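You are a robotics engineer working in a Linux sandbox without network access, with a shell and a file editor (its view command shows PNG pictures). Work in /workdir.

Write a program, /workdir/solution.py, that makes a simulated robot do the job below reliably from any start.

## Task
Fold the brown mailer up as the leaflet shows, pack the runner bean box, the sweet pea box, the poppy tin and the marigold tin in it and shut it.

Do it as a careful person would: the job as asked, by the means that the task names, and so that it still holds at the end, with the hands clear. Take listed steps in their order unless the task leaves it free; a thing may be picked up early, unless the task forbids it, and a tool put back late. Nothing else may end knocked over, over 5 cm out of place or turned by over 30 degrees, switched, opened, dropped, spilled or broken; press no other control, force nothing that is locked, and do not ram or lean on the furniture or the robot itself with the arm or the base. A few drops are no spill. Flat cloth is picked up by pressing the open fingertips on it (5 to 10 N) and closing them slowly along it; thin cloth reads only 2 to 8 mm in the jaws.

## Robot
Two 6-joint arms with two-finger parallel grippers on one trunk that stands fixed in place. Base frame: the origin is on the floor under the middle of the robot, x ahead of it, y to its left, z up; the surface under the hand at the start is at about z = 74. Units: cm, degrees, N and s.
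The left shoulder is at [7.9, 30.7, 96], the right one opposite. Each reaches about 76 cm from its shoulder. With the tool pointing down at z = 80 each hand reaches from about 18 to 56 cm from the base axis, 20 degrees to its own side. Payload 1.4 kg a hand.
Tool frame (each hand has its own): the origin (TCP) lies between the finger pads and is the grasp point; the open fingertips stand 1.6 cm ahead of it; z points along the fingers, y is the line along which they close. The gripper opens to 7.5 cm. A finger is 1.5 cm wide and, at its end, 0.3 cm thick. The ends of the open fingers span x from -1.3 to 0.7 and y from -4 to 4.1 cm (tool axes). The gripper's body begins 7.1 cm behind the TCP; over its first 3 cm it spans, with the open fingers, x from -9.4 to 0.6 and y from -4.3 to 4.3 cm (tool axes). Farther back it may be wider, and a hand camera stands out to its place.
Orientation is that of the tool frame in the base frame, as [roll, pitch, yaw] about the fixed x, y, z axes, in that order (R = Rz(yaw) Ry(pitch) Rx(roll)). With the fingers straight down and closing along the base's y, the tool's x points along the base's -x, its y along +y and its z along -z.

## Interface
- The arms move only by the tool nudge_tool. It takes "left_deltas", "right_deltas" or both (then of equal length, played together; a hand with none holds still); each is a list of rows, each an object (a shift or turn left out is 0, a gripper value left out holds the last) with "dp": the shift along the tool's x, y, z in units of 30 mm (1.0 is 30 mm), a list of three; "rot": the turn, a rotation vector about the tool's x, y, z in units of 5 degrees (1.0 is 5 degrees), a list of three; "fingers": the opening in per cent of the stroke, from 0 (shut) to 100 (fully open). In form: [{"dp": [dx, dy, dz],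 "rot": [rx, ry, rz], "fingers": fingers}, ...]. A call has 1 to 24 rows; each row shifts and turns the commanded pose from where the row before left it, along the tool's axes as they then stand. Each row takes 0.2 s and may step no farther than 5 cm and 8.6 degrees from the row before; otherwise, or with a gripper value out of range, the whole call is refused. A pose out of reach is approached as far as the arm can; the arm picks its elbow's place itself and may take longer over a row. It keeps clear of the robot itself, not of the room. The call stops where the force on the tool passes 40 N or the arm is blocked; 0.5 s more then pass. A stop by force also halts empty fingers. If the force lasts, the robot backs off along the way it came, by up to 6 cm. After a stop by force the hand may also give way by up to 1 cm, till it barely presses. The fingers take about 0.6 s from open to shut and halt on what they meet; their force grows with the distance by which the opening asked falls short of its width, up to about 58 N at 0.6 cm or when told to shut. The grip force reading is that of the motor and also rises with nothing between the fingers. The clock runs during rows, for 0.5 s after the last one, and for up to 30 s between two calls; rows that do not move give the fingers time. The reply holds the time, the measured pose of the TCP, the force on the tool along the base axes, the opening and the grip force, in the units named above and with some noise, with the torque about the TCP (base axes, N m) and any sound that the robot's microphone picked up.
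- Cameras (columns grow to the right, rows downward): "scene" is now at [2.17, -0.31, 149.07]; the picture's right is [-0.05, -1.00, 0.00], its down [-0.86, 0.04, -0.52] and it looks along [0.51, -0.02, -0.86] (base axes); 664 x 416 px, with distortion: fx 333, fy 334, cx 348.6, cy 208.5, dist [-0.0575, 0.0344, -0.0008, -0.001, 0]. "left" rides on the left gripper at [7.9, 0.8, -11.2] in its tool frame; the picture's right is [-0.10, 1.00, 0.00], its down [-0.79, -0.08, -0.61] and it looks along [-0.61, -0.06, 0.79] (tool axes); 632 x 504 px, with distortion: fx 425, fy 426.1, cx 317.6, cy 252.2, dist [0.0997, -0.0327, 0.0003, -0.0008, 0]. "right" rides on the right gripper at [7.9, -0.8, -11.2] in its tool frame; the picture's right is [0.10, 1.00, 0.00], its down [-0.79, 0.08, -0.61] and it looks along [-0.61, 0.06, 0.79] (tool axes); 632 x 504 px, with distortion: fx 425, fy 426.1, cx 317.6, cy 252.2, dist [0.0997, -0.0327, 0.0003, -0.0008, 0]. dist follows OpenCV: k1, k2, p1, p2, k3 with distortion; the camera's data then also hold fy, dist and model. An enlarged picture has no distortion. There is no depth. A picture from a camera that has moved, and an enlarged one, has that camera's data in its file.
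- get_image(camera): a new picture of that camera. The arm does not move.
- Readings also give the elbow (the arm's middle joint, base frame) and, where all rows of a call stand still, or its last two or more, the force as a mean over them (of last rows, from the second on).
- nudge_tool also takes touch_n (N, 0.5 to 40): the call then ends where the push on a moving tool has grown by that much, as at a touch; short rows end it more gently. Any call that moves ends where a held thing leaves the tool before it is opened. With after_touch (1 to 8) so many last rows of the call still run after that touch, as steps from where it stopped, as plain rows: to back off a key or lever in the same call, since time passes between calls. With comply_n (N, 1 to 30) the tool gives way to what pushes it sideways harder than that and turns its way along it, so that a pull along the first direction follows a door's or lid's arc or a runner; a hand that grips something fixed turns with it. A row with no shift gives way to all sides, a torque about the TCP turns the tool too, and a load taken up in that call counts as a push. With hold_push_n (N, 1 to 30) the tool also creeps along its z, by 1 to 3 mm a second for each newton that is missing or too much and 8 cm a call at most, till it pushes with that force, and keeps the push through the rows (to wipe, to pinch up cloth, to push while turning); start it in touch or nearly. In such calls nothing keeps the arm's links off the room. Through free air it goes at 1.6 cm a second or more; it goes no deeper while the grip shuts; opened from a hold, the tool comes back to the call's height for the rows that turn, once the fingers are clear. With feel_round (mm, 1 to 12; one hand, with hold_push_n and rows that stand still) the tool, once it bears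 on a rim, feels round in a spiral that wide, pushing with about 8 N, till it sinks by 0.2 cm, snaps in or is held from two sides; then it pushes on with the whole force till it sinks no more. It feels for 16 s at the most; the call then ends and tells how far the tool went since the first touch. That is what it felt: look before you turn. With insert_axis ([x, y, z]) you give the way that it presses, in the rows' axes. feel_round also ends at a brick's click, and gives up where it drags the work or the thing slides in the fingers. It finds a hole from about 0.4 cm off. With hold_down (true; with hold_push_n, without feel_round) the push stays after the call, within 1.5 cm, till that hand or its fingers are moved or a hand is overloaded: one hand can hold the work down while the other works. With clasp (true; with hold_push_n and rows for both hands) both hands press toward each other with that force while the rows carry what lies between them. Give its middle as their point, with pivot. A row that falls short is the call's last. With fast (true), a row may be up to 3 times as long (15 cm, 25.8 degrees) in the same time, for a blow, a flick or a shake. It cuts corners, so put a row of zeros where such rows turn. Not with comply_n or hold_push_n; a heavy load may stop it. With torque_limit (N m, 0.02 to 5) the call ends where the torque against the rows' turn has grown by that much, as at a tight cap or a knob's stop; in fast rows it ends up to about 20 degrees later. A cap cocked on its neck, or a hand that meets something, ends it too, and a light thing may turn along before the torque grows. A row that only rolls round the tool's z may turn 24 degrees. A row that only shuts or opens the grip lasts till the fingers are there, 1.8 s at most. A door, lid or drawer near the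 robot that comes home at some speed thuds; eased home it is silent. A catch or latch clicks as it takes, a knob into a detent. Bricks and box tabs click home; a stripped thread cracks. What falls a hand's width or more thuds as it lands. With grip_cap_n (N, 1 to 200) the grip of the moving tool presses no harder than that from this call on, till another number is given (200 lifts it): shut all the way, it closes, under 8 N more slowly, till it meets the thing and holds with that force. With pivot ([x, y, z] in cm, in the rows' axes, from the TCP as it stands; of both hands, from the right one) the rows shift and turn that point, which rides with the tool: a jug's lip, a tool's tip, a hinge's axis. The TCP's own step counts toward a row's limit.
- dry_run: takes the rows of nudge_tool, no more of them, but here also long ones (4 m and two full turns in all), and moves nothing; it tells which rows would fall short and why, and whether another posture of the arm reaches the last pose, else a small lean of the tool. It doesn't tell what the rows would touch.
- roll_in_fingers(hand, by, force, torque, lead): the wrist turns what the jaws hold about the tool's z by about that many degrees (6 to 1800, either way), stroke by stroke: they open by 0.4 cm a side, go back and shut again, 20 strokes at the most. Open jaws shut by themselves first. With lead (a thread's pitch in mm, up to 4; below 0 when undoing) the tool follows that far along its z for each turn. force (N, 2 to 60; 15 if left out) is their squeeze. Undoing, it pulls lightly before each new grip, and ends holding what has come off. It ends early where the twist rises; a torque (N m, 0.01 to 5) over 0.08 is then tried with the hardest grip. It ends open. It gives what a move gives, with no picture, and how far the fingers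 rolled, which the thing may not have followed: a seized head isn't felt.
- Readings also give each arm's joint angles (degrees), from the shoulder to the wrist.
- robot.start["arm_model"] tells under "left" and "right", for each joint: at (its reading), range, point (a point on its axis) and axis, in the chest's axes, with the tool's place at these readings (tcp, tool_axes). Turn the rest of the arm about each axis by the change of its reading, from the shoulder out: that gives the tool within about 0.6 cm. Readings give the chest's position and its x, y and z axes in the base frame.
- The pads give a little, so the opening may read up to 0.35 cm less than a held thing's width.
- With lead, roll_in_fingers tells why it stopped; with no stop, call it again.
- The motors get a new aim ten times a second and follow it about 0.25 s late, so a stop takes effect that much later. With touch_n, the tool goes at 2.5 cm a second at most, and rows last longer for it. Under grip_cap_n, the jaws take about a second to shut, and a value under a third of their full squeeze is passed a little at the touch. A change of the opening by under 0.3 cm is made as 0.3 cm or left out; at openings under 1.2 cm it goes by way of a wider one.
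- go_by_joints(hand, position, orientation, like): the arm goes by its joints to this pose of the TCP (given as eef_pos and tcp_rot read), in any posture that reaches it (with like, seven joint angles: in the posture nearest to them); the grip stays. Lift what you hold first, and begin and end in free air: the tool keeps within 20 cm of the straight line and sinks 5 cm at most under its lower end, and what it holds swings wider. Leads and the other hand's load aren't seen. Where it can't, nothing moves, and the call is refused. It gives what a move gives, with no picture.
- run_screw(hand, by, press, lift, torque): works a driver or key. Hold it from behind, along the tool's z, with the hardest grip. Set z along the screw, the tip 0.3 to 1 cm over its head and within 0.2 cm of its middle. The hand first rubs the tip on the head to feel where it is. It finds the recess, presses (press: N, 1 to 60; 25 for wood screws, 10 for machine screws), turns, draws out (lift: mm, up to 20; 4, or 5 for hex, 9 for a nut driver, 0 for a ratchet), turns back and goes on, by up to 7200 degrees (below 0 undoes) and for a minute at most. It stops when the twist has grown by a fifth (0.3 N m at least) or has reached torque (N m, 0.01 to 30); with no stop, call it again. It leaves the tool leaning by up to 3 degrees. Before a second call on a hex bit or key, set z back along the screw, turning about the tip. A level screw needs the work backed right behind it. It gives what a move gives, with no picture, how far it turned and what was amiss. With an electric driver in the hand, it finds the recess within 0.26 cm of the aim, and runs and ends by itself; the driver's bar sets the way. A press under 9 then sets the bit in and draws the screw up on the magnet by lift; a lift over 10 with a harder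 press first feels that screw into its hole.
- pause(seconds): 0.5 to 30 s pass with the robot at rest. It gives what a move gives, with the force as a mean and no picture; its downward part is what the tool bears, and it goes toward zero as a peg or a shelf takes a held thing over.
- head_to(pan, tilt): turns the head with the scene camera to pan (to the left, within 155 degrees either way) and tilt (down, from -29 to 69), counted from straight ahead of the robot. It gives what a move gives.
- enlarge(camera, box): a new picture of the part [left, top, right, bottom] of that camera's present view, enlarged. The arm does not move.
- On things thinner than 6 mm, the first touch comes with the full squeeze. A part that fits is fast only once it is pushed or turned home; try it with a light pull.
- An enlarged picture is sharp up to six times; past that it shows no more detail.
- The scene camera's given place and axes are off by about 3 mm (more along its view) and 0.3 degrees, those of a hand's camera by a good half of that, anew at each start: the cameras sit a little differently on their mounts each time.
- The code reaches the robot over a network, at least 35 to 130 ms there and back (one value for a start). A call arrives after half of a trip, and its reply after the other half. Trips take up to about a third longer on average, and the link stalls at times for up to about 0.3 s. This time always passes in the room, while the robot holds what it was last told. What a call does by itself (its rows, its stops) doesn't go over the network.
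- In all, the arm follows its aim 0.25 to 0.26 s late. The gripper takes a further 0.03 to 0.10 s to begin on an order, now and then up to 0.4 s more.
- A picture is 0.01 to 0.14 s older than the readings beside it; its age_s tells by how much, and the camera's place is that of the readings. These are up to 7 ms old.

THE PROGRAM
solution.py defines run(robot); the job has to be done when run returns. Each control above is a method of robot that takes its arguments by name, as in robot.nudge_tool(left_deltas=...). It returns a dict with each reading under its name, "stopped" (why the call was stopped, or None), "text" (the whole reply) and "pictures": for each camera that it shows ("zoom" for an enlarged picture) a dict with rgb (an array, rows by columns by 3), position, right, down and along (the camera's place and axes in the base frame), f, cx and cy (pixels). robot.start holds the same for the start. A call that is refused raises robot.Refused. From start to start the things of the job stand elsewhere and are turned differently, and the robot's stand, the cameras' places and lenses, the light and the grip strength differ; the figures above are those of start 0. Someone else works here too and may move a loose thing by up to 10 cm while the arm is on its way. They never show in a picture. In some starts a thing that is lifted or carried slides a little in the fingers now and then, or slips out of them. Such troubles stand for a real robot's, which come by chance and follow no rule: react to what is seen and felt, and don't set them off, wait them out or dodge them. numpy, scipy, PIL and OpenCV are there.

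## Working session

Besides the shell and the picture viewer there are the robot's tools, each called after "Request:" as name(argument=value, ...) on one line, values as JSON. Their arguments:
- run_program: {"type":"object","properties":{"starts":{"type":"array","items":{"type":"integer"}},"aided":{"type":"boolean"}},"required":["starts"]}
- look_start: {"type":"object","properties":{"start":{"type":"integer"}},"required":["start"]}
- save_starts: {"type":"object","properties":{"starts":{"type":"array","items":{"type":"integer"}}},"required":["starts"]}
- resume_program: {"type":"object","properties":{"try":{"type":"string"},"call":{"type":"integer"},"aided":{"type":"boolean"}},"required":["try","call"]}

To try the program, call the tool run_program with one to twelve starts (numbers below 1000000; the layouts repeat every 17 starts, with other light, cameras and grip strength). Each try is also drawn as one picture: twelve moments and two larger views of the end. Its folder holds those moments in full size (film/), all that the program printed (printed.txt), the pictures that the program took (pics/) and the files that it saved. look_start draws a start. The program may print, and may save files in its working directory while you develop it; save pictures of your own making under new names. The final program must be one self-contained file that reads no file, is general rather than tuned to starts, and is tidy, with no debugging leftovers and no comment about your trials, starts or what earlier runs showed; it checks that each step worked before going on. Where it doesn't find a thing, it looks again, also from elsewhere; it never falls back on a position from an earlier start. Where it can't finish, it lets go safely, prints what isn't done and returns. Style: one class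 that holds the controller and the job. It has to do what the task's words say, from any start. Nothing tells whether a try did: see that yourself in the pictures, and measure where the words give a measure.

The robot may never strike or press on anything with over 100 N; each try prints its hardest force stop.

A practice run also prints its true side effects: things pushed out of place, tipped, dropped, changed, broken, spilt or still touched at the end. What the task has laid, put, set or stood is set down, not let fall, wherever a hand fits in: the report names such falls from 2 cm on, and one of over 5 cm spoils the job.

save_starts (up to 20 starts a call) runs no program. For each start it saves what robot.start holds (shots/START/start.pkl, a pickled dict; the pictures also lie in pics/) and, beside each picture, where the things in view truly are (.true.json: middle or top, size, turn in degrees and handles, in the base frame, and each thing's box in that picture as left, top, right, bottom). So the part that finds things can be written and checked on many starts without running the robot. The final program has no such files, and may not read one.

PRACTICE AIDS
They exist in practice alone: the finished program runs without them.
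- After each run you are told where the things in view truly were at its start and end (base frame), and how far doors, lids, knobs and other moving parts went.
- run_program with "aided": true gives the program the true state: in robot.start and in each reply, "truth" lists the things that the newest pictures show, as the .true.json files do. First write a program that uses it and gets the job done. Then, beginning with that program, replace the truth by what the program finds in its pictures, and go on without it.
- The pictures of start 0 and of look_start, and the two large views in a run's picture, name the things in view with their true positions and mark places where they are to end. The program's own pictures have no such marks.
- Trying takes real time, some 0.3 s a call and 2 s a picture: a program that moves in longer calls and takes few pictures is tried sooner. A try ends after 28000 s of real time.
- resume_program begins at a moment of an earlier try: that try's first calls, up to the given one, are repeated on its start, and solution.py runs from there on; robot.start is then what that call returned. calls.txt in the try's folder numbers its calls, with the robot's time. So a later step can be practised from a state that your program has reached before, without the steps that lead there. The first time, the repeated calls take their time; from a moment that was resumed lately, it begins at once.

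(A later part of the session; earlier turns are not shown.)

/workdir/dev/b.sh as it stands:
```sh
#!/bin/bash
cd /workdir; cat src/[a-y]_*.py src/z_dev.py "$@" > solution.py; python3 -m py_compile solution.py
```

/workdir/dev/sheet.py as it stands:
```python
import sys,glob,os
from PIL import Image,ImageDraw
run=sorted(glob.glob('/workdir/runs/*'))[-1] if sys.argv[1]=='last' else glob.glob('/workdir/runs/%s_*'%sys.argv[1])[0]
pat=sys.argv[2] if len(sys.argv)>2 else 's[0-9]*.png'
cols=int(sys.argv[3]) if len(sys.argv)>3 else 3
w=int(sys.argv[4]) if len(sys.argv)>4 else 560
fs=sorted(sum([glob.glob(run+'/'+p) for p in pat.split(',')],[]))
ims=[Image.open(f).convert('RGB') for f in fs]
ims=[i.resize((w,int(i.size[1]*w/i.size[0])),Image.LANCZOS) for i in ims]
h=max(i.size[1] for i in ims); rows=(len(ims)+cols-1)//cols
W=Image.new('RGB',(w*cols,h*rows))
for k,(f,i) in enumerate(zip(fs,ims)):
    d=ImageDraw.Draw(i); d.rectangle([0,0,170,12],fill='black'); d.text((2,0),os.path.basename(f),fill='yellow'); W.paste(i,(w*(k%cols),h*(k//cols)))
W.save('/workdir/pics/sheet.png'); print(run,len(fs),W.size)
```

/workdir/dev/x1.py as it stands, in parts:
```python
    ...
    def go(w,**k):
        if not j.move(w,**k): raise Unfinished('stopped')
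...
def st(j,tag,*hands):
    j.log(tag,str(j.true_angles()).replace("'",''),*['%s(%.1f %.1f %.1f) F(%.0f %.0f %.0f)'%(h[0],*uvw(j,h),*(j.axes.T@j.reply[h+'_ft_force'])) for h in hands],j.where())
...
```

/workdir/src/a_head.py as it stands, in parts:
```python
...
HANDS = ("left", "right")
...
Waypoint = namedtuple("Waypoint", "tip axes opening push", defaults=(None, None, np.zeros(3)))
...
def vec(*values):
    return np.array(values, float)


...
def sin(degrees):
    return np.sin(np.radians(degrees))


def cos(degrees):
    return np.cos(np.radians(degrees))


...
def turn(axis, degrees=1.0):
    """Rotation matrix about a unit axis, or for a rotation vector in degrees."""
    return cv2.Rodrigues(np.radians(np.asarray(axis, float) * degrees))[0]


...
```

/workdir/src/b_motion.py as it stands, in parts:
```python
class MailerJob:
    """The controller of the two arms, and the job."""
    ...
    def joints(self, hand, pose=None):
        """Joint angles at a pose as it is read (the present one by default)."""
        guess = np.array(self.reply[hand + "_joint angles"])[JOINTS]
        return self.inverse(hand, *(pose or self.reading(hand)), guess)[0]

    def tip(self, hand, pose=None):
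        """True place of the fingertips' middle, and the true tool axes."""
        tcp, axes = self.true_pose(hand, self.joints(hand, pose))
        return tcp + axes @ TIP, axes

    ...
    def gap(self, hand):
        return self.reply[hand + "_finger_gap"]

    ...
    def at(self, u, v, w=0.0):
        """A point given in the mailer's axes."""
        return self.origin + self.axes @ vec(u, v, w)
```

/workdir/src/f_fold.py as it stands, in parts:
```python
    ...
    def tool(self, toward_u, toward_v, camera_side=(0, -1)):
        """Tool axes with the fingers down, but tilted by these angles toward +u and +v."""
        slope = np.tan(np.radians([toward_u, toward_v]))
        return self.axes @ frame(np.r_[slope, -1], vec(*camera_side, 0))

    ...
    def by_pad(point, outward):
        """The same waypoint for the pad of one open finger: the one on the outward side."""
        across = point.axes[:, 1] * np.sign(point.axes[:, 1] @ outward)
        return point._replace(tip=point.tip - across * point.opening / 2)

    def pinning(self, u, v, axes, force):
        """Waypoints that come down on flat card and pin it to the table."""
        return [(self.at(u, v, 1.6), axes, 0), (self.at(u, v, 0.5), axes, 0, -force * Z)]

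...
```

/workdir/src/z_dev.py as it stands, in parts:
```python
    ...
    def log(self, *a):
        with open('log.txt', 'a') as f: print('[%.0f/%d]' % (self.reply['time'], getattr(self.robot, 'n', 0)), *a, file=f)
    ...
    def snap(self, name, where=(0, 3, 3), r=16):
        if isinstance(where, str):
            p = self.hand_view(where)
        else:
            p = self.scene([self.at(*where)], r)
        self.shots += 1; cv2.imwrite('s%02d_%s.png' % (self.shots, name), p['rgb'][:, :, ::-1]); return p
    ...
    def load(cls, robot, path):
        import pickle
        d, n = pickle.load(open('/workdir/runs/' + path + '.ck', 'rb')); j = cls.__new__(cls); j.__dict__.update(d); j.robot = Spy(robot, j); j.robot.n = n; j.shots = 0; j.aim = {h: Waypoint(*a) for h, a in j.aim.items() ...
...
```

Request:
run_program(starts=[6,13,16,11,1], aided=true)

```text
start 6: the program ran to its end; ended at 275 s after 142 calls; force stops 0; side effects: seed mailer front is still touched; picture: runs/060_start6/film.png
truly, at the start (base frame, cm): brown mailer middle [46.3, -3.5, 74.1], turned -104.0 degrees; runner bean box middle [61.3, 25.4, 75.0], turned -72.0 degrees; brown mailer inside top [46.7, -3.6, 74.3], turned -104.0 degrees; sweet pea box middle [38.4, 27.0, 74.9], turned -17.0 degrees; poppy tin middle [58.5, -40.3, 74.8], turned -125.0 degrees; marigold tin middle [50.7, -28.8, 74.8], turned -82.0 degrees; brown mailer left front ear middle [41.1, 10.4, 74.1], turned to -0.0 degrees (shut 90.0, open 0.0); brown mailer front wall middle [38.1, -1.4, 74.1], turned to 0.0 degrees (shut 90.0, open 0.0); brown mailer left outer wall middle [49.5, 9.1, 74.1], turned to -0.0 degrees (shut 90.0, open 0.0); brown mailer left wall top middle [50.3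, 12.3, 74.1], turned to 0.0 degrees (shut 90.0, open 0.0); brown mailer left inner wall middle [51.1, 15.4, 74.1], turned to 0.0 degrees (shut 90.0, open 0.0); brown mailer right front ear middle [35.2, -13.3, 74.1], turned to -0.0 degrees (shut 90.0, open 0.0); brown mailer left back ear middle [57.5, 6.3, 74.1], turned to 0.0 degrees (shut 90.0, open 0.0); brown mailer back wall middle [54.6, -5.6, 74.1], turned to -0.0 degrees (shut 90.0, open 0.0); brown mailer right inner wall middle [41.6, -22.3, 74.1], turned to 0.0 degrees (shut 90.0, open 0.0); brown mailer right outer wall middle [43.2, -16.1, 74.1], turned to -0.0 degrees (shut 90.0, open 0.0)
truly, at the end (base frame, cm): brown mailer middle [42.7, -1.3, 74.2], turned -108.0 degrees; runner bean box middle [51.7, 49.4, 75.0], turned 23.0 degrees; brown mailer inside top [43.1, -1.4, 74.4], turned -108.0 degrees; sweet pea box middle [40.0, 41.7, 74.9], turned 19.0 degrees; poppy tin middle [58.5, -40.3, 74.8], turned -125.0 degrees; marigold tin middle [37.6, -51.9, 74.8], turned 145.0 degrees; brown mailer front wall middle [35.1, 1.2, 75.9], turned to 33.2 degrees (shut 90.0, open 0.0); brown mailer left front ear middle [38.9, 12.8, 75.8], turned to 0.0 degrees (shut 90.0, open 0.0); brown mailer left outer wall middle [46.7, 11.1, 74.2], turned to 0.1 degrees (shut 90.0, open 0.0); brown mailer right front ear middle [31.4, -10.5, 75.8], turned to 0.0 degrees (shut 90.0, open 0.0); brown mailer left wall top middle [47.7, 14.2, 74.2], turned to 0.0 degrees (shut 90.0, open 0.0); brown mailer back wall middle [50.9, -3.9, 74.4], turned to 6.0 degrees (shut 90.0, open 0.0); brown mailer left inner wall middle [48.7, 17.2, 74.3], turned to 0.0 degrees (shut 90.0, open 0.0); brown mailer right outer wall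 middle [38.7, -13.7, 74.2], turned to 0.1 degrees (shut 90.0, open 0.0); brown mailer left back ear middle [54.5, 7.8, 74.4], turned to 0.0 degrees (shut 90.0, open 0.0); brown mailer right wall top middle [37.7, -16.7, 74.2], turned to -0.0 degrees (shut 90.0, open 0.0)
truly, parts that move: brown mailer left front ear turns from 90 (shut) to 0 (open) degrees: -0 at the start, -0 to -0 on the way, 0 at the end; brown mailer front wall turns from 90 (shut) to 0 (open) degrees: 0 at the start, 0 to 48.9 on the way, 33.2 at the end; brown mailer left outer wall turns from 90 (shut) to 0 (open) degrees: -0 at the start, -0 to 0.4 on the way, 0.1 at the end; brown mailer left wall top turns from 90 (shut) to 0 (open) degrees: 0 at the start, 0 to 0 on the way, 0 at the end; brown mailer left inner wall turns from 90 (shut) to 0 (open) degrees: 0 at the start, 0 to 0 on the way, 0 at the end; brown mailer right front ear turns from 90 (shut) to 0 (open) degrees: -0 at the start, -0 to -0 on the way, 0 at the end; brown mailer left back ear turns from 90 (shut) to 0 (open) degrees: 0 at the start, 0 to 0.1 on the way, 0 at the end; brown mailer back wall turns from 90 (shut) to 0 (open) degrees: -0 at the start, -0 to 7.5 on the way, 6 at the end
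FAILED Unfinished('a move was cut short')

start 13: the program ran to its end; ended at 239 s after 129 calls; force stops 0; side effects: none; picture: runs/060_start13/film.png
truly, at the start (base frame, cm): brown mailer middle [27.0, 11.5, 74.1], turned -123.0 degrees; runner bean box middle [42.6, 44.3, 75.0], turned -136.0 degrees; brown mailer inside top [27.3, 11.3, 74.3], turned -123.0 degrees; sweet pea box middle [31.2, 42.4, 74.9], turned -174.0 degrees; poppy tin middle [41.3, -24.1, 74.8], turned -62.0 degrees; marigold tin middle [23.2, -31.4, 74.8], turned -159.0 degrees; brown mailer right back ear middle [27.4, -3.3, 74.1], turned to 0.0 degrees (shut 90.0, open 0.0); brown mailer right outer wall middle [19.9, 0.6, 74.1], turned to -0.0 degrees (shut 90.0, open 0.0); brown mailer right lid wing middle [35.2, -7.1, 74.1], turned to 0.0 degrees (shut 90.0, open 0.0); brown mailer right wall top middle [18.1, -2.1, 74.1], turned to 0.0 degrees (shut 90.0, open 0.0); brown mailer right inner wall middle [16.4, -4.8, 74.1], turned to 0.0 degrees (shut 90.0, open 0.0); brown mailer back wall middle [34.2, 6.8, 74.1], turned to -0.0 degrees (shut 90.0, open 0.0); brown mailer left front ear middle [26.6, 26.4, 74.1], turned to -0.0 degrees (shut 90.0, open 0.0); brown mailer lid middle [41.2, 2.3, 74.1], turned to -0.0 degrees (shut 90.0, open 0.0); brown mailer left outer wall middle [34.1, 22.4, 74.1], turned to -0.0 degrees (shut 90.0, open 0.0); brown mailer left wall top middle [35.8, 25.1, 74.1], turned to 0.0 degrees (shut 90.0, open 0.0)
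truly, at the end (base frame, cm): brown mailer middle [32.5, 4.4, 74.9], turned -178.0 degrees; runner bean box middle [42.6, 44.3, 75.0], turned -136.0 degrees; brown mailer inside top [32.5, 4.0, 75.0], turned -178.0 degrees; sweet pea box middle [32.5, 54.8, 74.9], turned -137.0 degrees; poppy tin middle [51.4, -43.2, 74.8], turned -16.0 degrees; marigold tin middle [37.6, -43.3, 74.8], turned -143.0 degrees; brown mailer front wall middle [32.2, 12.1, 77.7], turned to 35.9 degrees (shut 90.0, open 0.0); brown mailer right front ear middle [20.0, 11.6, 77.6], turned to 0.2 degrees (shut 90.0, open 0.0); brown mailer left front ear middle [44.5, 12.5, 77.6], turned to 0.1 degrees (shut 90.0, open 0.0); brown mailer right outer wall middle [19.5, 4.0, 74.9], turned to 0.3 degrees (shut 90.0, open 0.0); brown mailer left outer wall middle [45.5, 4.9, 74.9], turned to 0.3 degrees (shut 90.0, open 0.0); brown mailer left wall top middle [48.7, 5.0, 75.0], turned to 0.0 degrees (shut 90.0, open 0.0); brown mailer back wall middle [32.8, -4.1, 74.2], turned to 7.6 degrees (shut 90.0, open 0.0); brown mailer left inner wall middle [51.9, 5.1, 75.0], turned to 0.0 degrees (shut 90.0, open 0.0); brown mailer right back ear middle [20.6, -4.4, 74.2], turned to 0.2 degrees (shut 90.0, open 0.0); brown mailer left back ear middle [45.0, -3.5, 74.2], turned to 0.1 degrees (shut 90.0, open 0.0)
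truly, parts that move: brown mailer right back ear turns from 90 (shut) to 0 (open) degrees: 0 at the start, 0 to 0.2 on the way, 0.2 at the end; brown mailer right outer wall turns from 90 (shut) to 0 (open) degrees: -0 at the start, -0 to 0.6 on the way, 0.3 at the end; brown mailer right lid wing turns from 90 (shut) to 0 (open) degrees: 0 at the start, 0 to 0 on the way, 0 at the end; brown mailer right wall top turns from 90 (shut) to 0 (open) degrees: 0 at the start, 0 to 0 on the way, 0 at the end; brown mailer right inner wall turns from 90 (shut) to 0 (open) degrees: 0 at the start, 0 to 0 on the way, 0 at the end; brown mailer back wall turns from 90 (shut) to 0 (open) degrees: -0 at the start, -0 to 8 on the way, 7.6 at the end; brown mailer left front ear turns from 90 (shut) to 0 (open) degrees: -0 at the start, -0 to 0.1 on the way, 0.1 at the end; brown mailer lid turns from 90 (shut) to 0 (open) degrees: -0 at the start, -0 to 0.4 on the way, 0.3 at the end
FAILED Unfinished('a move was cut short')

start 16: the program ran to its end; ended at 348 s after 207 calls; force stops 0; side effects: none; picture: runs/060_start16/film.png
truly, at the start (base frame, cm): brown mailer middle [41.5, 8.9, 74.1], turned 59.0 degrees; runner bean box middle [64.0, 35.4, 75.0], turned 46.0 degrees; brown mailer inside top [41.1, 9.1, 74.3], turned 59.0 degrees; sweet pea box middle [45.1, 36.9, 74.9], turned -119.0 degrees; poppy tin middle [53.7, -19.9, 74.8], turned -43.0 degrees; marigold tin middle [32.1, -18.4, 74.8], turned 1.0 degrees; brown mailer left inner wall middle [31.6, -7.8, 74.1], turned to 0.0 degrees (shut 90.0, open 0.0); brown mailer left wall top middle [33.2, -5.1, 74.1], turned to 0.0 degrees (shut 90.0, open 0.0); brown mailer left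 outer wall middle [34.9, -2.3, 74.1], turned to -0.0 degrees (shut 90.0, open 0.0); brown mailer left front ear middle [42.5, -5.9, 74.1], turned to -0.0 degrees (shut 90.0, open 0.0); brown mailer left back ear middle [28.0, 2.6, 74.1], turned to 0.0 degrees (shut 90.0, open 0.0); brown mailer left lid wing middle [21.2, 8.0, 74.1], turned to 0.0 degrees (shut 90.0, open 0.0); brown mailer front wall middle [48.8, 4.6, 74.1], turned to 0.0 degrees (shut 90.0, open 0.0); brown mailer back wall middle [34.1, 13.2, 74.1], turned to -0.0 degrees (shut 90.0, open 0.0); brown mailer lid middle [26.9, 17.5, 74.1], turned to -0.0 degrees (shut 90.0, open 0.0); brown mailer right lid wing middle [32.4, 27.1, 74.1], turned to 0.0 degrees (shut 90.0, open 0.0)
truly, at the end (base frame, cm): brown mailer middle [40.8, 3.6, 74.1], turned -90.0 degrees; runner bean box middle [40.1, 46.7, 75.0], turned 27.0 degrees; brown mailer inside top [41.2, 3.6, 74.3], turned -90.0 degrees; sweet pea box middle [52.3, 54.7, 74.9], turned -151.0 degrees; poppy tin middle [37.7, -43.1, 74.8], turned -23.0 degrees; marigold tin middle [51.0, -40.8, 74.8], turned -103.0 degrees; brown mailer left inner wall middle [40.8, 23.0, 74.2], turned to 0.0 degrees (shut 90.0, open 0.0); brown mailer left front ear middle [34.3, 15.6, 76.9], turned to -20.3 degrees (shut 90.0, open 0.0); brown mailer left wall top middle [40.8, 19.8, 74.2], turned to 0.0 degrees (shut 90.0, open 0.0); brown mailer left lid wing middle [48.3, 14.6, 85.4], turned to 0.1 degrees (shut 90.0, open 0.0); brown mailer left outer wall middle [40.8, 16.6, 74.2], turned to 0.0 degrees (shut 90.0, open 0.0); brown mailer right inner wall middle [40.8, -15.8, 74.2], turned to -0.0 degrees (shut 90.0, open 0.0); brown mailer left back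 ear middle [47.0, 15.8, 76.9], turned to -0.8 degrees (shut 90.0, open 0.0); brown mailer right wall top middle [40.8, -12.7, 74.2], turned to 0.1 degrees (shut 90.0, open 0.0); brown mailer right front ear middle [34.3, -8.5, 76.9], turned to -20.3 degrees (shut 90.0, open 0.0)
truly, parts that move: brown mailer left inner wall turns from 90 (shut) to 0 (open) degrees: 0 at the start, 0 to 0 on the way, 0 at the end; brown mailer left wall top turns from 90 (shut) to 0 (open) degrees: 0 at the start, 0 to 0 on the way, 0 at the end; brown mailer left outer wall turns from 90 (shut) to 0 (open) degrees: -0 at the start, -0 to 1.5 on the way, 0 at the end; brown mailer left front ear turns from 90 (shut) to 0 (open) degrees: -0 at the start, -40.3 to 0.2 on the way, -20.3 at the end; brown mailer left back ear turns from 90 (shut) to 0 (open) degrees: 0 at the start, -12.3 to 0.1 on the way, -0.8 at the end; brown mailer left lid wing turns from 90 (shut) to 0 (open) degrees: 0 at the start, 0 to 0.1 on the way, 0.1 at the end; brown mailer front wall turns from 90 (shut) to 0 (open) degrees: 0 at the start, 0 to 151.3 on the way, 90 at the end; brown mailer back wall turns from 90 (shut) to 0 (open) degrees: -0 at the start, -0 to 141.9 on the way, 80.3 at the end

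start 11: the program ran to its end; ended at 210 s after 137 calls; force stops 1, the hardest at 40 N; side effects: none; picture: runs/060_start11/film.png
truly, at the start (base frame, cm): brown mailer middle [55.2, -15.1, 74.1], turned 109.0 degrees; brown mailer inside top [54.8, -15.3, 74.3], turned 109.0 degrees; sweet pea box middle [40.6, 11.4, 74.9], turned 163.0 degrees; poppy tin middle [64.3, -47.7, 74.8], turned 128.0 degrees; marigold tin middle [50.9, -40.0, 74.8], turned -94.0 degrees; brown mailer right lid wing middle [35.4, -10.3, 74.1], turned to 0.0 degrees (shut 90.0, open 0.0); brown mailer right back ear middle [43.2, -6.3, 74.1], turned to 0.0 degrees (shut 90.0, open 0.0); brown mailer right inner wall middle [48.8, 3.2, 74.1], turned to 0.0 degrees (shut 90.0, open 0.0); brown mailer right wall top middle [49.8, 0.2, 74.1], turned to 0.0 degrees (shut 90.0, open 0.0); brown mailer right outer wall middle [50.9, -2.9, 74.1], turned to -0.0 degrees (shut 90.0, open 0.0); brown mailer lid middle [39.1, -20.7, 74.1], turned to -0.0 degrees (shut 90.0, open 0.0); brown mailer tuck flap middle [31.6, -23.3, 74.1], turned to -0.0 degrees (shut 90.0, open 0.0); brown mailer back wall middle [47.1, -17.9, 74.1], turned to -0.0 degrees (shut 90.0, open 0.0); brown mailer right front ear middle [59.1, -0.8, 74.1], turned to -0.0 degrees (shut 90.0, open 0.0); brown mailer left lid wing middle [42.7, -31.2, 74.1], turned to 0.0 degrees (shut 90.0, open 0.0); brown mailer left back ear middle [51.2, -29.5, 74.1], turned to 0.0 degrees (shut 90.0, open 0.0)
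truly, at the end (base frame, cm): brown mailer middle [49.1, 0.8, 74.2], turned 169.0 degrees; runner bean box middle [53.3, 38.8, 75.0], turned 4.0 degrees; brown mailer inside top [49.0, 0.4, 74.3], turned 169.0 degrees; sweet pea box middle [39.6, 39.2, 74.9], turned -164.0 degrees; poppy tin middle [64.3, -47.7, 74.8], turned 128.0 degrees; marigold tin middle [50.9, -40.0, 74.8], turned -94.0 degrees; brown mailer tuck flap middle [44.2, -23.7, 74.2], turned to 0.0 degrees (shut 90.0, open 0.0); brown mailer right lid wing middle [34.9, -13.7, 74.2], turned to 0.4 degrees (shut 90.0, open 0.0); brown mailer lid middle [45.8, -15.8, 74.2], turned to -0.0 degrees (shut 90.0, open 0.0); brown mailer right front ear middle [38.8, 11.4, 74.2], turned to 0.0 degrees (shut 90.0, open 0.0)
truly, parts that move: brown mailer right lid wing turns from 90 (shut) to 0 (open) degrees: 0 at the start, 0 to 0.5 on the way, 0.4 at the end; brown mailer right back ear turns from 90 (shut) to 0 (open) degrees: 0 at the start, 0 to 0 on the way, 0 at the end; brown mailer right inner wall turns from 90 (shut) to 0 (open) degrees: 0 at the start, 0 to 0 on the way, 0 at the end; brown mailer right wall top turns from 90 (shut) to 0 (open) degrees: 0 at the start, 0 to 0 on the way, 0 at the end; brown mailer right outer wall turns from 90 (shut) to 0 (open) degrees: -0 at the start, -0 to 0.1 on the way, 0 at the end; brown mailer lid turns from 90 (shut) to 0 (open) degrees: -0 at the start, -0 to 0.1 on the way, -0 at the end; brown mailer tuck flap turns from 90 (shut) to 0 (open) degrees: -0 at the start, -0 to -0 on the way, 0 at the end; brown mailer back wall turns from 90 (shut) to 0 (open) degrees: -0 at the start, -0 to -0 on the way, 0 at the end
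FAILED Unfinished('the flat mailer could not be slid into place')

start 1: the program ran to its end; ended at 289 s after 148 calls; force stops 0; side effects: none; picture: runs/060_start1/film.png
truly, at the start (base frame, cm): brown mailer middle [47.0, 2.0, 74.1], turned 14.0 degrees; runner bean box middle [57.6, 47.5, 75.0], turned 133.0 degrees; brown mailer inside top [46.9, 2.4, 74.3], turned 14.0 degrees; sweet pea box middle [44.0, 52.1, 74.9], turned -102.0 degrees; poppy tin middle [45.6, -21.2, 74.8], turned 118.0 degrees; marigold tin middle [64.3, -13.4, 74.8], turned -31.0 degrees; brown mailer left lid wing middle [32.2, 16.0, 74.1], turned to 0.0 degrees (shut 90.0, open 0.0); brown mailer left back ear middle [33.1, 7.3, 74.1], turned to 0.0 degrees (shut 90.0, open 0.0); brown mailer lid middle [43.0, 18.5, 74.1], turned to -0.0 degrees (shut 90.0, open 0.0); brown mailer tuck flap middle [41.1, 26.3, 74.1], turned to -0.0 degrees (shut 90.0, open 0.0); brown mailer back wall middle [45.0, 10.3, 74.1], turned to -0.0 degrees (shut 90.0, open 0.0); brown mailer left outer wall middle [34.3, -1.0, 74.1], turned to -0.0 degrees (shut 90.0, open 0.0); brown mailer left wall top middle [31.2, -1.8, 74.1], turned to -0.0 degrees (shut 90.0, open 0.0); brown mailer left inner wall middle [28.1, -2.5, 74.1], turned to -0.0 degrees (shut 90.0, open 0.0); brown mailer right lid wing middle [53.8, 21.1, 74.1], turned to 0.0 degrees (shut 90.0, open 0.0); brown mailer left front ear middle [37.1, -9.0, 74.1], turned to -0.0 degrees (shut 90.0, open 0.0)
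truly, at the end (base frame, cm): brown mailer middle [40.9, 5.8, 74.1], turned -90.0 degrees; runner bean box middle [57.6, 47.5, 75.0], turned 133.0 degrees; brown mailer inside top [41.3, 5.8, 74.3], turned -90.0 degrees; sweet pea box middle [44.0, 52.1, 74.9], turned -102.0 degrees; poppy tin middle [37.8, -39.0, 74.8], turned 164.0 degrees; marigold tin middle [52.0, -38.9, 74.8], turned -12.0 degrees; brown mailer left inner wall middle [40.8, 25.2, 74.2], turned to -0.0 degrees (shut 90.0, open 0.0); brown mailer left front ear middle [33.9, 17.3, 77.1], turned to -42.6 degrees (shut 90.0, open 0.0); brown mailer left wall top middle [40.8, 22.0, 74.2], turned to -0.0 degrees (shut 90.0, open 0.0); brown mailer left outer wall middle [40.8, 18.8, 74.2], turned to 0.1 degrees (shut 90.0, open 0.0); brown mailer left lid wing middle [48.8, 16.9, 85.1], turned to 0.1 degrees (shut 90.0, open 0.0); brown mailer left back ear middle [47.6, 18.1, 76.7], turned to -1.2 degrees (shut 90.0, open 0.0); brown mailer right inner wall middle [41.0, -13.6, 74.2], turned to -0.0 degrees (shut 90.0, open 0.0)
truly, parts that move: brown mailer left lid wing turns from 90 (shut) to 0 (open) degrees: 0 at the start, 0 to 0.1 on the way, 0.1 at the end; brown mailer left back ear turns from 90 (shut) to 0 (open) degrees: 0 at the start, -2.8 to 0.4 on the way, -1.2 at the end; brown mailer lid turns from 90 (shut) to 0 (open) degrees: -0 at the start, -0 to 44.9 on the way, 23.3 at the end; brown mailer tuck flap turns from 90 (shut) to 0 (open) degrees: -0 at the start, -0 to 3.7 on the way, 1.2 at the end; brown mailer back wall turns from 90 (shut) to 0 (open) degrees: -0 at the start, -0 to 136.5 on the way, 67 at the end; brown mailer left outer wall turns from 90 (shut) to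 0 (open) degrees: -0 at the start, -0 to 1.4 on the way, 0.1 at the end; brown mailer left wall top turns from 90 (shut) to 0 (open) degrees: -0 at the start, -0 to -0 on the way, -0 at the end; brown mailer left inner wall turns from 90 (shut) to 0 (open) degrees: -0 at the start, -0 to -0 on the way, -0 at the end
```

```bash
cd /workdir; for s in 6 13 16 11 1; do echo == $s; cut -c1-220 runs/060_start$s/log.txt | grep -v "^  " | tail -22; done
```

```text
== 6
[115/86] gap 5.1 12.4 [-0.1  0.1  0. ]
[116/87] route left 3 16 0.2 [1.9 3.7]
[123/89] set down True 5.1 [-0.3 -0.3 -0.1]
[128/97] run [51.7 49.4 75. ]/23 swe [40.  41.7 74.9]/19 pop [ 58.5 -40.3  74.8]/-125 mar [ 37.6 -51.9  74.8]/145 box -0.1 -0.1 0.1/0
[128/98] CHECKPOINT clear 060_start6 call 98
[128/98] slide 32.2 -> 1.9 [array([-11.4,  11.9]), array([ 9.1, 22.7])] 9 [40, 40, 28, 0]
[157/107] placed [40.8   4.02 74.  ] -178.70753037534854 box -0.4 -0.1 0.2/-0
[157/107] CHECKPOINT A 060_start6 call 107
[170/111] rocked {bw:3} box -0.4 -0.1 0.5/-0 tilt 3
[180/115] front over {fw:49 bw:4} l(3.1 -4.5 0.2) F(3 -8 7) box -0.5 1.1 0.1/2
[188/117] back over {fw:40 bw:5} r(3.7 1.6 2.4) F(2 1 2) box -0.4 1.3 0.6/2 tilt 5
[190/118] pressed {fw:40 bw:5} r(4.0 1.5 1.1) F(4 2 2) l(3.3 -3.9 -0.0) F(2 -9 14) box -0.4 1.4 0.6/2 tilt 5
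[238/121] back free {fw:40 bw:5} r(3.2 16.9 4.7) F(-2 1 -2) box -0.4 1.4 0.6/2 tilt 5
[241/122] walls {fw:40 bw:8} box -0.4 2.2 0.9/3 tilt 8
[245/128] PEEK walls 41.3 1.8/-176 front:40 back:8 stale 10 tilt 8
[245/128] CHECKPOINT walls 060_start6 call 128
[245/128] carry left 7
[265/139] PEEK carried 43.7 -1.6/-113 front:33 back:6 stale 10 tilt 6
[265/139] carry left 9
[275/142] !! ["left hand out of reach, approached as far as the arm can: row 4 (row 4: the arm would meet the robot's body; s"]
Traceback (most recent call last):
<run_path>.Unfinished: a move was cut short
== 13
[107/85] gap 4.18 6.1 [-0.1  0.1  0.1]
[108/86] route right 3 10 0.1 [1.9 3.2]
[113/88] set down True 4.18 [-0.3 -0.   0.2]
[120/96] run [42.6 44.3 75. ]/-136 swe [32.5 54.8 74.9]/-137 pop [ 51.4 -43.2  74.8]/-16 mar [ 37.6 -43.3  74.8]/-143 box -0.3 -0.2 0.1/-0
[120/97] CHECKPOINT clear 060_start13 call 97
[120/97] slide 19.1 -> 0.9 [array([-11.4,  11.9]), array([ 9.1, 22.7])] 9 [0, 0, 15, 28]
[120/97] route left 3 14 0.1 [12.1 -0.2]
[133/101] route left 4 22 0.2 [ 6.5 12.2]
[138/104] placed [32.74  9.79 74.  ] -174.91500465698124 box -0.3 0.0 0.2/-0
[138/104] CHECKPOINT A 060_start13 call 104
[151/108] rocked {bw:4} box -0.3 0.0 0.5/-0 tilt 4
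[162/112] front over {bw:5 fw:50} l(-3.4 -4.4 0.3) F(-0 -8 5) box -0.1 1.2 0.1/-0
[170/114] back over {bw:5 fw:36} r(-2.5 1.5 2.5) F(4 1 1) box -0.0 1.6 0.7/-0 tilt 5
[172/115] pressed {bw:5 fw:36} r(-2.2 1.5 1.0) F(-0 2 0) l(-3.2 -4.1 0.1) F(-1 -11 13) box -0.0 1.7 0.7/-0 tilt 6
[220/118] back free {bw:5 fw:36} r(-2.7 16.9 4.6) F(-0 0 -0) box -0.0 1.7 0.7/-0 tilt 6
[224/119] walls {bw:8 fw:36} box 0.1 2.7 1.0/-0 tilt 8
[227/125] PEEK walls 32.9 7.1/-175 back:8 front:36 stale 10 tilt 8
[227/125] CHECKPOINT walls 060_start13 call 125
[227/125] carry left 4
[238/129] !! ["left hand out of reach, approached as far as the arm can: row 4 (row 4: the arm would meet the robot's body; s"]
Traceback (most recent call last):
<run_path>.Unfinished: a move was cut short
== 16
[178/139] set down True 6.18 [-0.4  0.4 -0.1]
[184/147] run [40.1 46.7 75. ]/27 swe [52.3 54.7 74.9]/-151 pop [ 37.7 -43.1  74.8]/-23 mar [ 51.  -40.8  74.8]/-103 box -0.2 -0.1 0.1/-1
[184/148] CHECKPOINT clear 060_start16 call 148
[184/148] slide 23.1 -> 3.2 [array([15.6,  6.4]), array([-15.6,  -6.4])] 8 [0, 0, 15, 15]
[204/156] slide 4.5 -> 0.9 [array([-9.1, 22.7]), array([15.6, -6.4])] 9 [15, 28, 0, 15]
[223/164] placed [38.61 -1.16 74.  ] 1.419613118041447 box 0.2 -0.3 0.2/-0
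[223/164] CHECKPOINT A 060_start16 call 164
[235/168] rocked {bw:31} box 0.2 0.6 3.1/-0 tilt 31
[246/172] front over {lfe:-9 fw:140 bw:29 rfe:-9} r(-2.6 -3.1 2.5) F(-1 -4 12) box 0.2 -0.3 0.1/-0
[255/174] back over {lfe:-10 fw:141 bw:136 rfe:-9} l(-3.3 1.5 4.0) F(3 3 4) box 0.2 -0.3 0.1/-0
[256/175] pressed {lfe:-14 lbe:-5 fw:144 bw:139} l(-3.3 1.4 3.7) F(-2 5 8) r(-2.6 -2.9 2.2) F(-3 -9 20) box 0.2 -0.3 0.1/-0
[304/178] back free {lfe:-40 fw:151 bw:83 rfe:-40} l(-3.2 17.0 4.8) F(3 1 -3) box 0.2 -0.2 0.1/-0
[308/179] walls {lfe:-20 fw:90 bw:82 rfe:-20} box -0.1 1.2 0.2/-2
[310/185] PEEK walls 38.5 0.0/-1 lfe:-20 front:90 back:82 rfe:-20 stale 11 
[310/185] CHECKPOINT walls 060_start16 call 185
[310/185] carry right 7
[329/196] PEEK carried 40.3 2.7/-67 lfe:-20 front:90 back:81 rfe:-20 stale 8 
[329/196] carry left 9
[329/196] route left 4 21 0.2 [11.6  4.5]
[342/200] route left 4 20 0.2 [ 4.4 11.6]
[348/207] PEEK carried 40.8 3.6/-90 lfe:-20 front:90 back:80 rfe:-20 stale 7 
[348/207] CHECKPOINT B 060_start16 call 207
== 11
[53/41] CHECKPOINT cal 060_start11 call 41
[53/41] table [ 32. -67.] [103.5  52. ] leaflet [ 83. -33.] [100.   14.5]
[54/56] stage sweet pea box [41. 11.] [40.   39.25]
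[62/58] take sweet pea box ('l', 0, 30, 0, 0.5) [-0.1 -0. ] 0
[67/60] gap 4.7 8.8 [-0.1 -0.   0. ]
[73/63] set down True 4.7 [-0.3 -0.   0. ]
[79/71] rake 50 1
[97/80] stage runner bean box [66. 19.] [54.   39.25]
[104/82] take runner bean box ('l', 192, 42, 9, np.float64(2.6)) [-0.1 -0.4] -1
[109/84] gap 5.4 7.6 [-0.  -0.   0.1]
[110/85] route left 3 24 0.2 [2.  3.6]
[119/88] set down True 5.38 [-0.4 -0.1 -0.1]
[126/96] swe [39.6 39.2 74.9]/-164 pop [ 64.3 -47.7  74.8]/128 mar [ 50.9 -40.   74.8]/-94 run [53.3 38.8 75. ]/4 box 0.1 -0.1 0.1/0
[126/97] CHECKPOINT clear 060_start11 call 97
[126/97] slide 32.8 -> 5.3 [array([11.4, 11.9]), array([-9.1, 22.7])] 9 [15, 0, 0, 15]
[149/106] slide 11.3 -> 5.3 [array([11.4, 11.9]), array([-9.1, 22.7])] 9 [0, 15, 0, 15]
[166/114] slide 10.6 -> 7.3 [array([15.6, -6.4]), array([-9.1, 22.7])] 5 [0, 15, 0, 0]
[171/115] !! ['stopped in row 18 (left hand): the force on the tool passed its limit at 40 N (the readings are from after the']
[178/122] slide 10.6 -> 8.0 [array([15.6, -6.4]), array([-11.4,  11.9])] 5 [0, 28, 0, 15]
[193/129] slide 8.7 -> 8.7 [array([15.6, -6.4]), array([-15.6,   6.4])] 5 [0, 40, 0, 40]
Traceback (most recent call last):
<run_path>.Unfinished: the flat mailer could not be slid into place
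== 1
[128/90] slide 9.2 -> 5.5 [array([ 9.1, 22.7]), array([-15.6,  -6.4])] 8 [0, 0, 0, 0]
[143/97] slide 6.5 -> 1.9 [array([-9.1, 22.7]), array([15.6, -6.4])] 9 [0, 40, 0, 28]
[162/105] placed [40.65  0.9  74.  ] 0.9922297444952234 box 0.2 -0.0 0.2/0
[162/105] CHECKPOINT A 060_start1 call 105
[174/109] rocked {bw:22} box 0.1 0.3 2.3/-1 tilt 22
[185/113] front over {bw:22 lfe:-7 fw:138 rfe:-7} r(-2.6 -3.0 2.6) F(0 -3 12) box 0.0 -0.2 0.1/-1
[194/115] back over {l:20 bw:130 lfe:-19 fw:145 rfe:-11} l(-3.2 1.2 4.3) F(-1 2 4) box 0.4 -1.1 0.1/-1
[195/116] pressed {l:14 bw:135 lfe:-23 fw:147} l(-3.2 0.8 3.9) F(-1 3 7) r(-2.3 -3.4 2.1) F(0 -10 18) box 0.4 -1.1 0.1/-1
[244/119] back free {l:21 bw:82 lfe:-75 fw:162 rfe:-75} l(-3.1 16.9 4.8) F(-0 -0 -1) box 0.4 -1.1 0.1/-1
[247/120] walls {l:21 bw:81 lfe:-43 fw:97 rfe:-43} box -0.1 0.2 0.1/-2
[250/126] PEEK walls 40.5 1.1/-1 lid:21 back:81 lfe:-43 front:97 rfe:-43 stale 12 
[250/126] CHECKPOINT walls 060_start1 call 126
[250/126] carry right 6
[255/127] !! ['the right forearm leant on something, up to 4 N']
[258/128] !! ['the right forearm leant on something, up to 5 N']
[262/129] !! ['the right forearm leant on something, up to 7 N']
[269/137] PEEK carried 40.2 4.0/-56 lid:23 back:66 lfe:-43 front:97 rfe:-42 stale 7 
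[269/137] carry left 9
[269/137] route left 5 21 0.2 [11.8  4. ]
[282/141] route left 15 21 0.2 [ 3.3 11.8]
[289/148] PEEK carried 40.9 5.8/-90 lid:23 back:67 lfe:-43 front:97 rfe:-42 stale 9 
[289/148] CHECKPOINT B 060_start1 call 148
```

```bash
cd /workdir && grep -h "placed\|rocked" runs/059_start*/log.txt runs/060_start*/log.txt | cut -c1-150; cat > dev/e34.py <<'EOF'
@guarded
def run(robot):
    j=MailerJob.load(robot,'060_start6/A'); self=j
    rear, fore = HANDS if self.axes[1, 1] > 0 else HANDS[::-1]
    near = -np.sign(self.axes[0, 0])
    u, outward = 3 * near * (1 if self.origin[0] > 35.5 else -1), -self.axes[:, 1]
    def lean(angle): return self.tool(0, angle, (near, 0))
    def swung(angle, radius): return self.at(u, 5.65 - radius * cos(angle), radius * sin(angle))
    def edge(angle, radius=17.1, lift=0.0, shove=0.0):
        push = self.axes @ turn(X, -angle) @ vec(0, shove, lift)
        return self.by_pad(Waypoint(swung(angle, radius), lean(8), 7.5, push), outward)
    def rep(tag):
        j.st(tag,fore,rear); j.log('   axes z',(j.axes.T@j.tip(fore)[1][:,2]).round(2),'x',(j.axes.T@j.tip(fore)[1][:,0]).round(2),'q',j.joints(fore).round(), 'gap',j.gap(fore))
    self.go({rear: [(self.at(u, 7.5, 8), lean(-50), 0)] + self.pinning(u, 7.5, lean(-50), 12),
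             fore: [edge(25, 20), edge(5, 18.3), edge(0, 18, -3)]}); rep('down')
    j.snap('down',(u,-11,1),5); j.snap('downh',fore)
    self.go({fore: [edge(0, 17.1, -3, 7)]}, step=1); rep('shove')
    j.snap('shove',(u,-11,1),5); j.snap('shoveh',fore)
    for a in (2,5,8,12,22,32):
        self.go({fore: [edge(a, 17.1, 2.5, 7)]}, step=2); rep('a %d'%a)
EOF
dev/b.sh dev/x1.py dev/e34.py
```

```text
[139/89] placed [41.68  4.05 74.  ] 178.43840052417355 box -0.4 0.0 0.2/-0
[152/93] rocked {bw:30} box -0.4 0.9 3.1/-0 tilt 31
[152/117] placed [33.16 10.16 74.  ] -176.09911376988487 box -0.2 -0.0 0.2/0
[165/121] rocked {bw:3} box -0.2 -0.0 0.5/0 tilt 3
[193/139] placed [38.7  -1.42 74.  ] 1.8442302999732336 box 0.2 -0.4 0.2/0
[206/143] rocked {bw:31} box 0.1 0.6 3.1/0 tilt 31
[162/105] placed [40.65  0.9  74.  ] 0.9922297444952234 box 0.2 -0.0 0.2/0
[174/109] rocked {bw:22} box 0.1 0.3 2.3/-1 tilt 22
    j.place_blank(); j.log('placed',j.origin,turn_of(j.axes)[2],j.where()); j.save('A')
[138/104] placed [32.74  9.79 74.  ] -174.91500465698124 box -0.3 0.0 0.2/-0
[151/108] rocked {bw:4} box -0.3 0.0 0.5/-0 tilt 4
[223/164] placed [38.61 -1.16 74.  ] 1.419613118041447 box 0.2 -0.3 0.2/-0
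[235/168] rocked {bw:31} box 0.2 0.6 3.1/-0 tilt 31
[157/107] placed [40.8   4.02 74.  ] -178.70753037534854 box -0.4 -0.1 0.2/-0
[170/111] rocked {bw:3} box -0.4 -0.1 0.5/-0 tilt 3
```

Request:
resume_program(try="060_start6", call=107, aided=true)

```text
start 6: the program ran to its end; ended at 169 s after 12 calls; force stops 0; side effects: seed mailer back is still touched; picture: runs/061_start6/film.png
truly, at the start (base frame, cm): brown mailer middle [46.3, -3.5, 74.1], turned -104.0 degrees; runner bean box middle [61.3, 25.4, 75.0], turned -72.0 degrees; brown mailer inside top [46.7, -3.6, 74.3], turned -104.0 degrees; sweet pea box middle [38.4, 27.0, 74.9], turned -17.0 degrees; poppy tin middle [58.5, -40.3, 74.8], turned -125.0 degrees; marigold tin middle [50.7, -28.8, 74.8], turned -82.0 degrees; brown mailer left front ear middle [41.1, 10.4, 74.1], turned to -0.0 degrees (shut 90.0, open 0.0); brown mailer front wall middle [38.1, -1.4, 74.1], turned to 0.0 degrees (shut 90.0, open 0.0); brown mailer left outer wall middle [49.5, 9.1, 74.1], turned to -0.0 degrees (shut 90.0, open 0.0); brown mailer left wall top middle [50.3, 12.3, 74.1], turned to 0.0 degrees (shut 90.0, open 0.0); brown mailer left inner wall middle [51.1, 15.4, 74.1], turned to 0.0 degrees (shut 90.0, open 0.0); brown mailer right front ear middle [35.2, -13.3, 74.1], turned to -0.0 degrees (shut 90.0, open 0.0); brown mailer left back ear middle [57.5, 6.3, 74.1], turned to 0.0 degrees (shut 90.0, open 0.0); brown mailer back wall middle [54.6, -5.6, 74.1], turned to -0.0 degrees (shut 90.0, open 0.0); brown mailer right inner wall middle [41.6, -22.3, 74.1], turned to 0.0 degrees (shut 90.0, open 0.0); brown mailer right outer wall middle [43.2, -16.1, 74.1],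 turned to -0.0 degrees (shut 90.0, open 0.0)
truly, at the end (base frame, cm): brown mailer middle [41.2, 4.1, 74.4], turned -179.0 degrees; runner bean box middle [51.7, 49.4, 75.0], turned 23.0 degrees; brown mailer inside top [41.2, 3.7, 74.6], turned -179.0 degrees; sweet pea box middle [40.0, 41.7, 74.9], turned 19.0 degrees; marigold tin middle [37.6, -51.9, 74.8], turned 145.0 degrees; brown mailer back wall middle [41.4, -4.5, 74.1], turned to 2.9 degrees (shut 90.0, open 0.0); brown mailer right back ear middle [29.2, -4.6, 74.2], turned to 0.0 degrees (shut 90.0, open 0.0); brown mailer lid middle [41.6, -12.8, 74.2], turned to 0.3 degrees (shut 90.0, open 0.0); brown mailer right lid wing middle [30.5, -13.2, 74.2], turned to 0.1 degrees (shut 90.0, open 0.0); brown mailer front wall middle [41.0, 12.6, 74.9], turned to 0.3 degrees (shut 90.0, open 0.0); brown mailer right outer wall middle [28.2, 3.8, 74.5], turned to 0.5 degrees (shut 90.0, open 0.0); brown mailer right front ear middle [28.8, 12.2, 74.9], turned to 0.0 degrees (shut 90.0, open 0.0); brown mailer right wall top middle [25.0, 3.7, 74.5], turned to 0.0 degrees (shut 90.0, open 0.0); brown mailer tuck flap middle [41.8, -20.9, 74.2], turned to 0.0 degrees (shut 90.0, open 0.0); brown mailer left back ear middle [53.6, -4.0, 74.2], turned to 0.1 degrees (shut 90.0, open 0.0); brown mailer left lid wing middle [52.7, -12.7, 74.2], turned to 0.0 degrees (shut 90.0, open 0.0)
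truly, parts that move: brown mailer left front ear turns from 90 (shut) to 0 (open) degrees: -0 at the start, -0 to -0 on the way, 0 at the end; brown mailer front wall turns from 90 (shut) to 0 (open) degrees: 0 at the start, 0 to 6 on the way, 0.3 at the end; brown mailer left outer wall turns from 90 (shut) to 0 (open) degrees: -0 at the start, -0 to -0 on the way, 0 at the end; brown mailer left wall top turns from 90 (shut) to 0 (open) degrees: 0 at the start, 0 to 0 on the way, 0 at the end; brown mailer left inner wall turns from 90 (shut) to 0 (open) degrees: 0 at the start, 0 to 0 on the way, 0 at the end; brown mailer right front ear turns from 90 (shut) to 0 (open) degrees: -0 at the start, -0 to -0 on the way, 0 at the end; brown mailer left back ear turns from 90 (shut) to 0 (open) degrees: 0 at the start, 0 to 0.1 on the way, 0.1 at the end; brown mailer back wall turns from 90 (shut) to 0 (open) degrees: -0 at the start, -0 to 18 on the way, 2.9 at the end
```

```bash
cd /workdir && d=$(ls -d runs/* | tail -1); cut -c1-200 $d/log.txt; python3 dev/sheet.py last 's0*.png' 2 1200
```

```text
[162/108] down {} l(3.3 -9.1 0.5) F(3 -2 4) r(3.4 8.2 0.1) F(2 3 15) box -0.4 -0.1 0.2/-0
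[162/108]    axes z [ 0.01  0.13 -0.99] x [ 1.   -0.    0.01] q [ 23.  39. 106.  32.  83.  22.] gap 7.5
[163/111] shove {} l(3.2 -7.3 0.7) F(3 -6 6) r(3.3 8.2 0.1) F(2 2 14) box -0.4 -0.1 0.2/-0
[163/111]    axes z [ 0.01  0.17 -0.99] x [1.   0.   0.01] q [ 24.  39. 105.  31.  81.  24.] gap 7.5
[164/114] a 2 {bw:2} l(3.1 -7.3 1.4) F(0 -7 -1) r(3.4 8.2 0.1) F(1 2 14) box -0.4 -0.1 0.3/-0 tilt 2
[164/114]    axes z [ 0.01  0.17 -0.99] x [1.   0.   0.01] q [ 24.  39. 104.  33.  81.  24.] gap 7.5
[165/115] a 5 {bw:5} l(3.2 -7.2 2.3) F(-1 -7 -1) r(3.4 8.2 0.1) F(2 2 14) box -0.4 0.0 0.6/-0 tilt 5
[165/115]    axes z [ 0.01  0.17 -0.99] x [1.   0.   0.01] q [ 24.  37. 104.  34.  81.  24.] gap 7.5
[166/116] a 8 {fw:2 bw:7} l(3.1 -7.1 3.1) F(-0 -6 -2) r(3.3 8.2 0.1) F(2 3 15) box -0.4 0.0 0.8/-0 tilt 7
[166/116]    axes z [ 0.01  0.16 -0.99] x [ 1.   -0.    0.01] q [ 24.  37. 103.  36.  81.  24.] gap 7.5
[167/117] a 12 {fw:4 bw:10} l(3.2 -6.9 4.2) F(3 -9 -1) r(3.3 8.2 0.1) F(1 3 15) box -0.4 0.0 1.2/-0 tilt 10
[167/117]    axes z [ 0.01  0.16 -0.99] x [ 1.   -0.    0.01] q [ 25.  35. 102.  38.  82.  24.] gap 7.5
[168/118] a 22 {fw:6 bw:18} l(3.2 -6.2 6.7) F(0 -6 0) r(3.3 8.2 0.1) F(2 3 16) box -0.4 0.2 1.9/-0 tilt 18
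[168/118]    axes z [ 0.01  0.16 -0.99] x [ 1.   -0.    0.01] q [26. 33. 99. 43. 82. 25.] gap 7.5
[169/119] a 32 {bw:3} l(3.2 -1.9 10.0) F(1 1 1) r(3.3 8.2 0.1) F(3 2 15) box -0.4 -0.1 0.4/-0 tilt 3
[169/119]    axes z [ 0.    0.24 -0.97] x [ 1.   -0.02 -0.  ] q [29. 32. 93. 47. 78. 28.] gap 7.5
/workdir/runs/061_start6 4 (2400, 1912)
```

```bash
cd /workdir && ls runs/060_start11/ runs/060_start11/pics | head -80 | tr '\n' ' '; sed -n '97,137p' runs/060_start11/calls.txt | cut -c1-160
```

```text
runs/060_start11/: cal.ck calls.txt clear.ck film film.png log.txt pics printed.txt solution.py  runs/060_start11/pics: 000_left.json 000_left.png 000_right.json 000_right.png 000_scene.json 000_scene.png 005_scene.json 005_scene.png 006_scene.json 006_scene.png 007_zoom.json 007_zoom.png 009_left.json 009_left.png 012_left.json 012_left.png 014_left.json 014_left.png 016_left.json 016_left.png 019_left.json 019_left.png 021_left.json 021_left.png 023_left.json 023_left.png 026_left.json 026_left.png 030_right.json 030_right.png 032_right.json 032_right.png 034_right.json 034_right.png 037_right.json 037_right.png 039_right.json 039_right.png 041_right.json 041_right.png 044_right.json 044_right.png 046_right.json 046_right.png 049_scene.json 049_scene.png 051_zoom.json 051_zoom.png 052_zoom.json 052_zoom.png 053_zoom.json 053_zoom.png 054_zoom.json 054_zoom.png 055_zoom.json 055_zoom.png 056_zoom.json 056_zoom.png 057_zoom.json 057_zoom.png 058_zoom.json 058_zoom.png 059_zoom.json 059_zoom.png 060_zoom.json 060_zoom.png 061_zoom.json 061_zoom.png 97 126.4 s get_image
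98 134.9 s nudge_tool
99 135.7 s nudge_tool
100 141.2 s nudge_tool
101 142.2 s nudge_tool
102 143.4 s nudge_tool
103 144.4 s nudge_tool
104 148.8 s nudge_tool
105 148.9 s get_image
106 149.0 s enlarge
107 155.4 s nudge_tool
108 156.6 s nudge_tool
109 159.2 s nudge_tool
110 160.4 s nudge_tool
111 161.4 s nudge_tool
112 165.9 s nudge_tool
113 165.9 s get_image
114 166.1 s enlarge
115 171.4 s nudge_tool
116 172.6 s nudge_tool
117 173.6 s nudge_tool
118 176.8 s nudge_tool
119 177.6 s go_by_joints
120 178.5 s go_by_joints
121 178.6 s get_image
122 178.7 s enlarge
123 184.8 s nudge_tool
124 187.0 s nudge_tool
125 188.2 s nudge_tool
126 189.2 s nudge_tool
127 193.2 s nudge_tool
128 193.3 s get_image
129 193.4 s enlarge
130 200.2 s nudge_tool
131 202.0 s nudge_tool
132 203.8 s nudge_tool
133 205.0 s nudge_tool
134 206.1 s nudge_tool
135 210.2 s nudge_tool
136 210.3 s get_image
137 210.4 s enlarge
```

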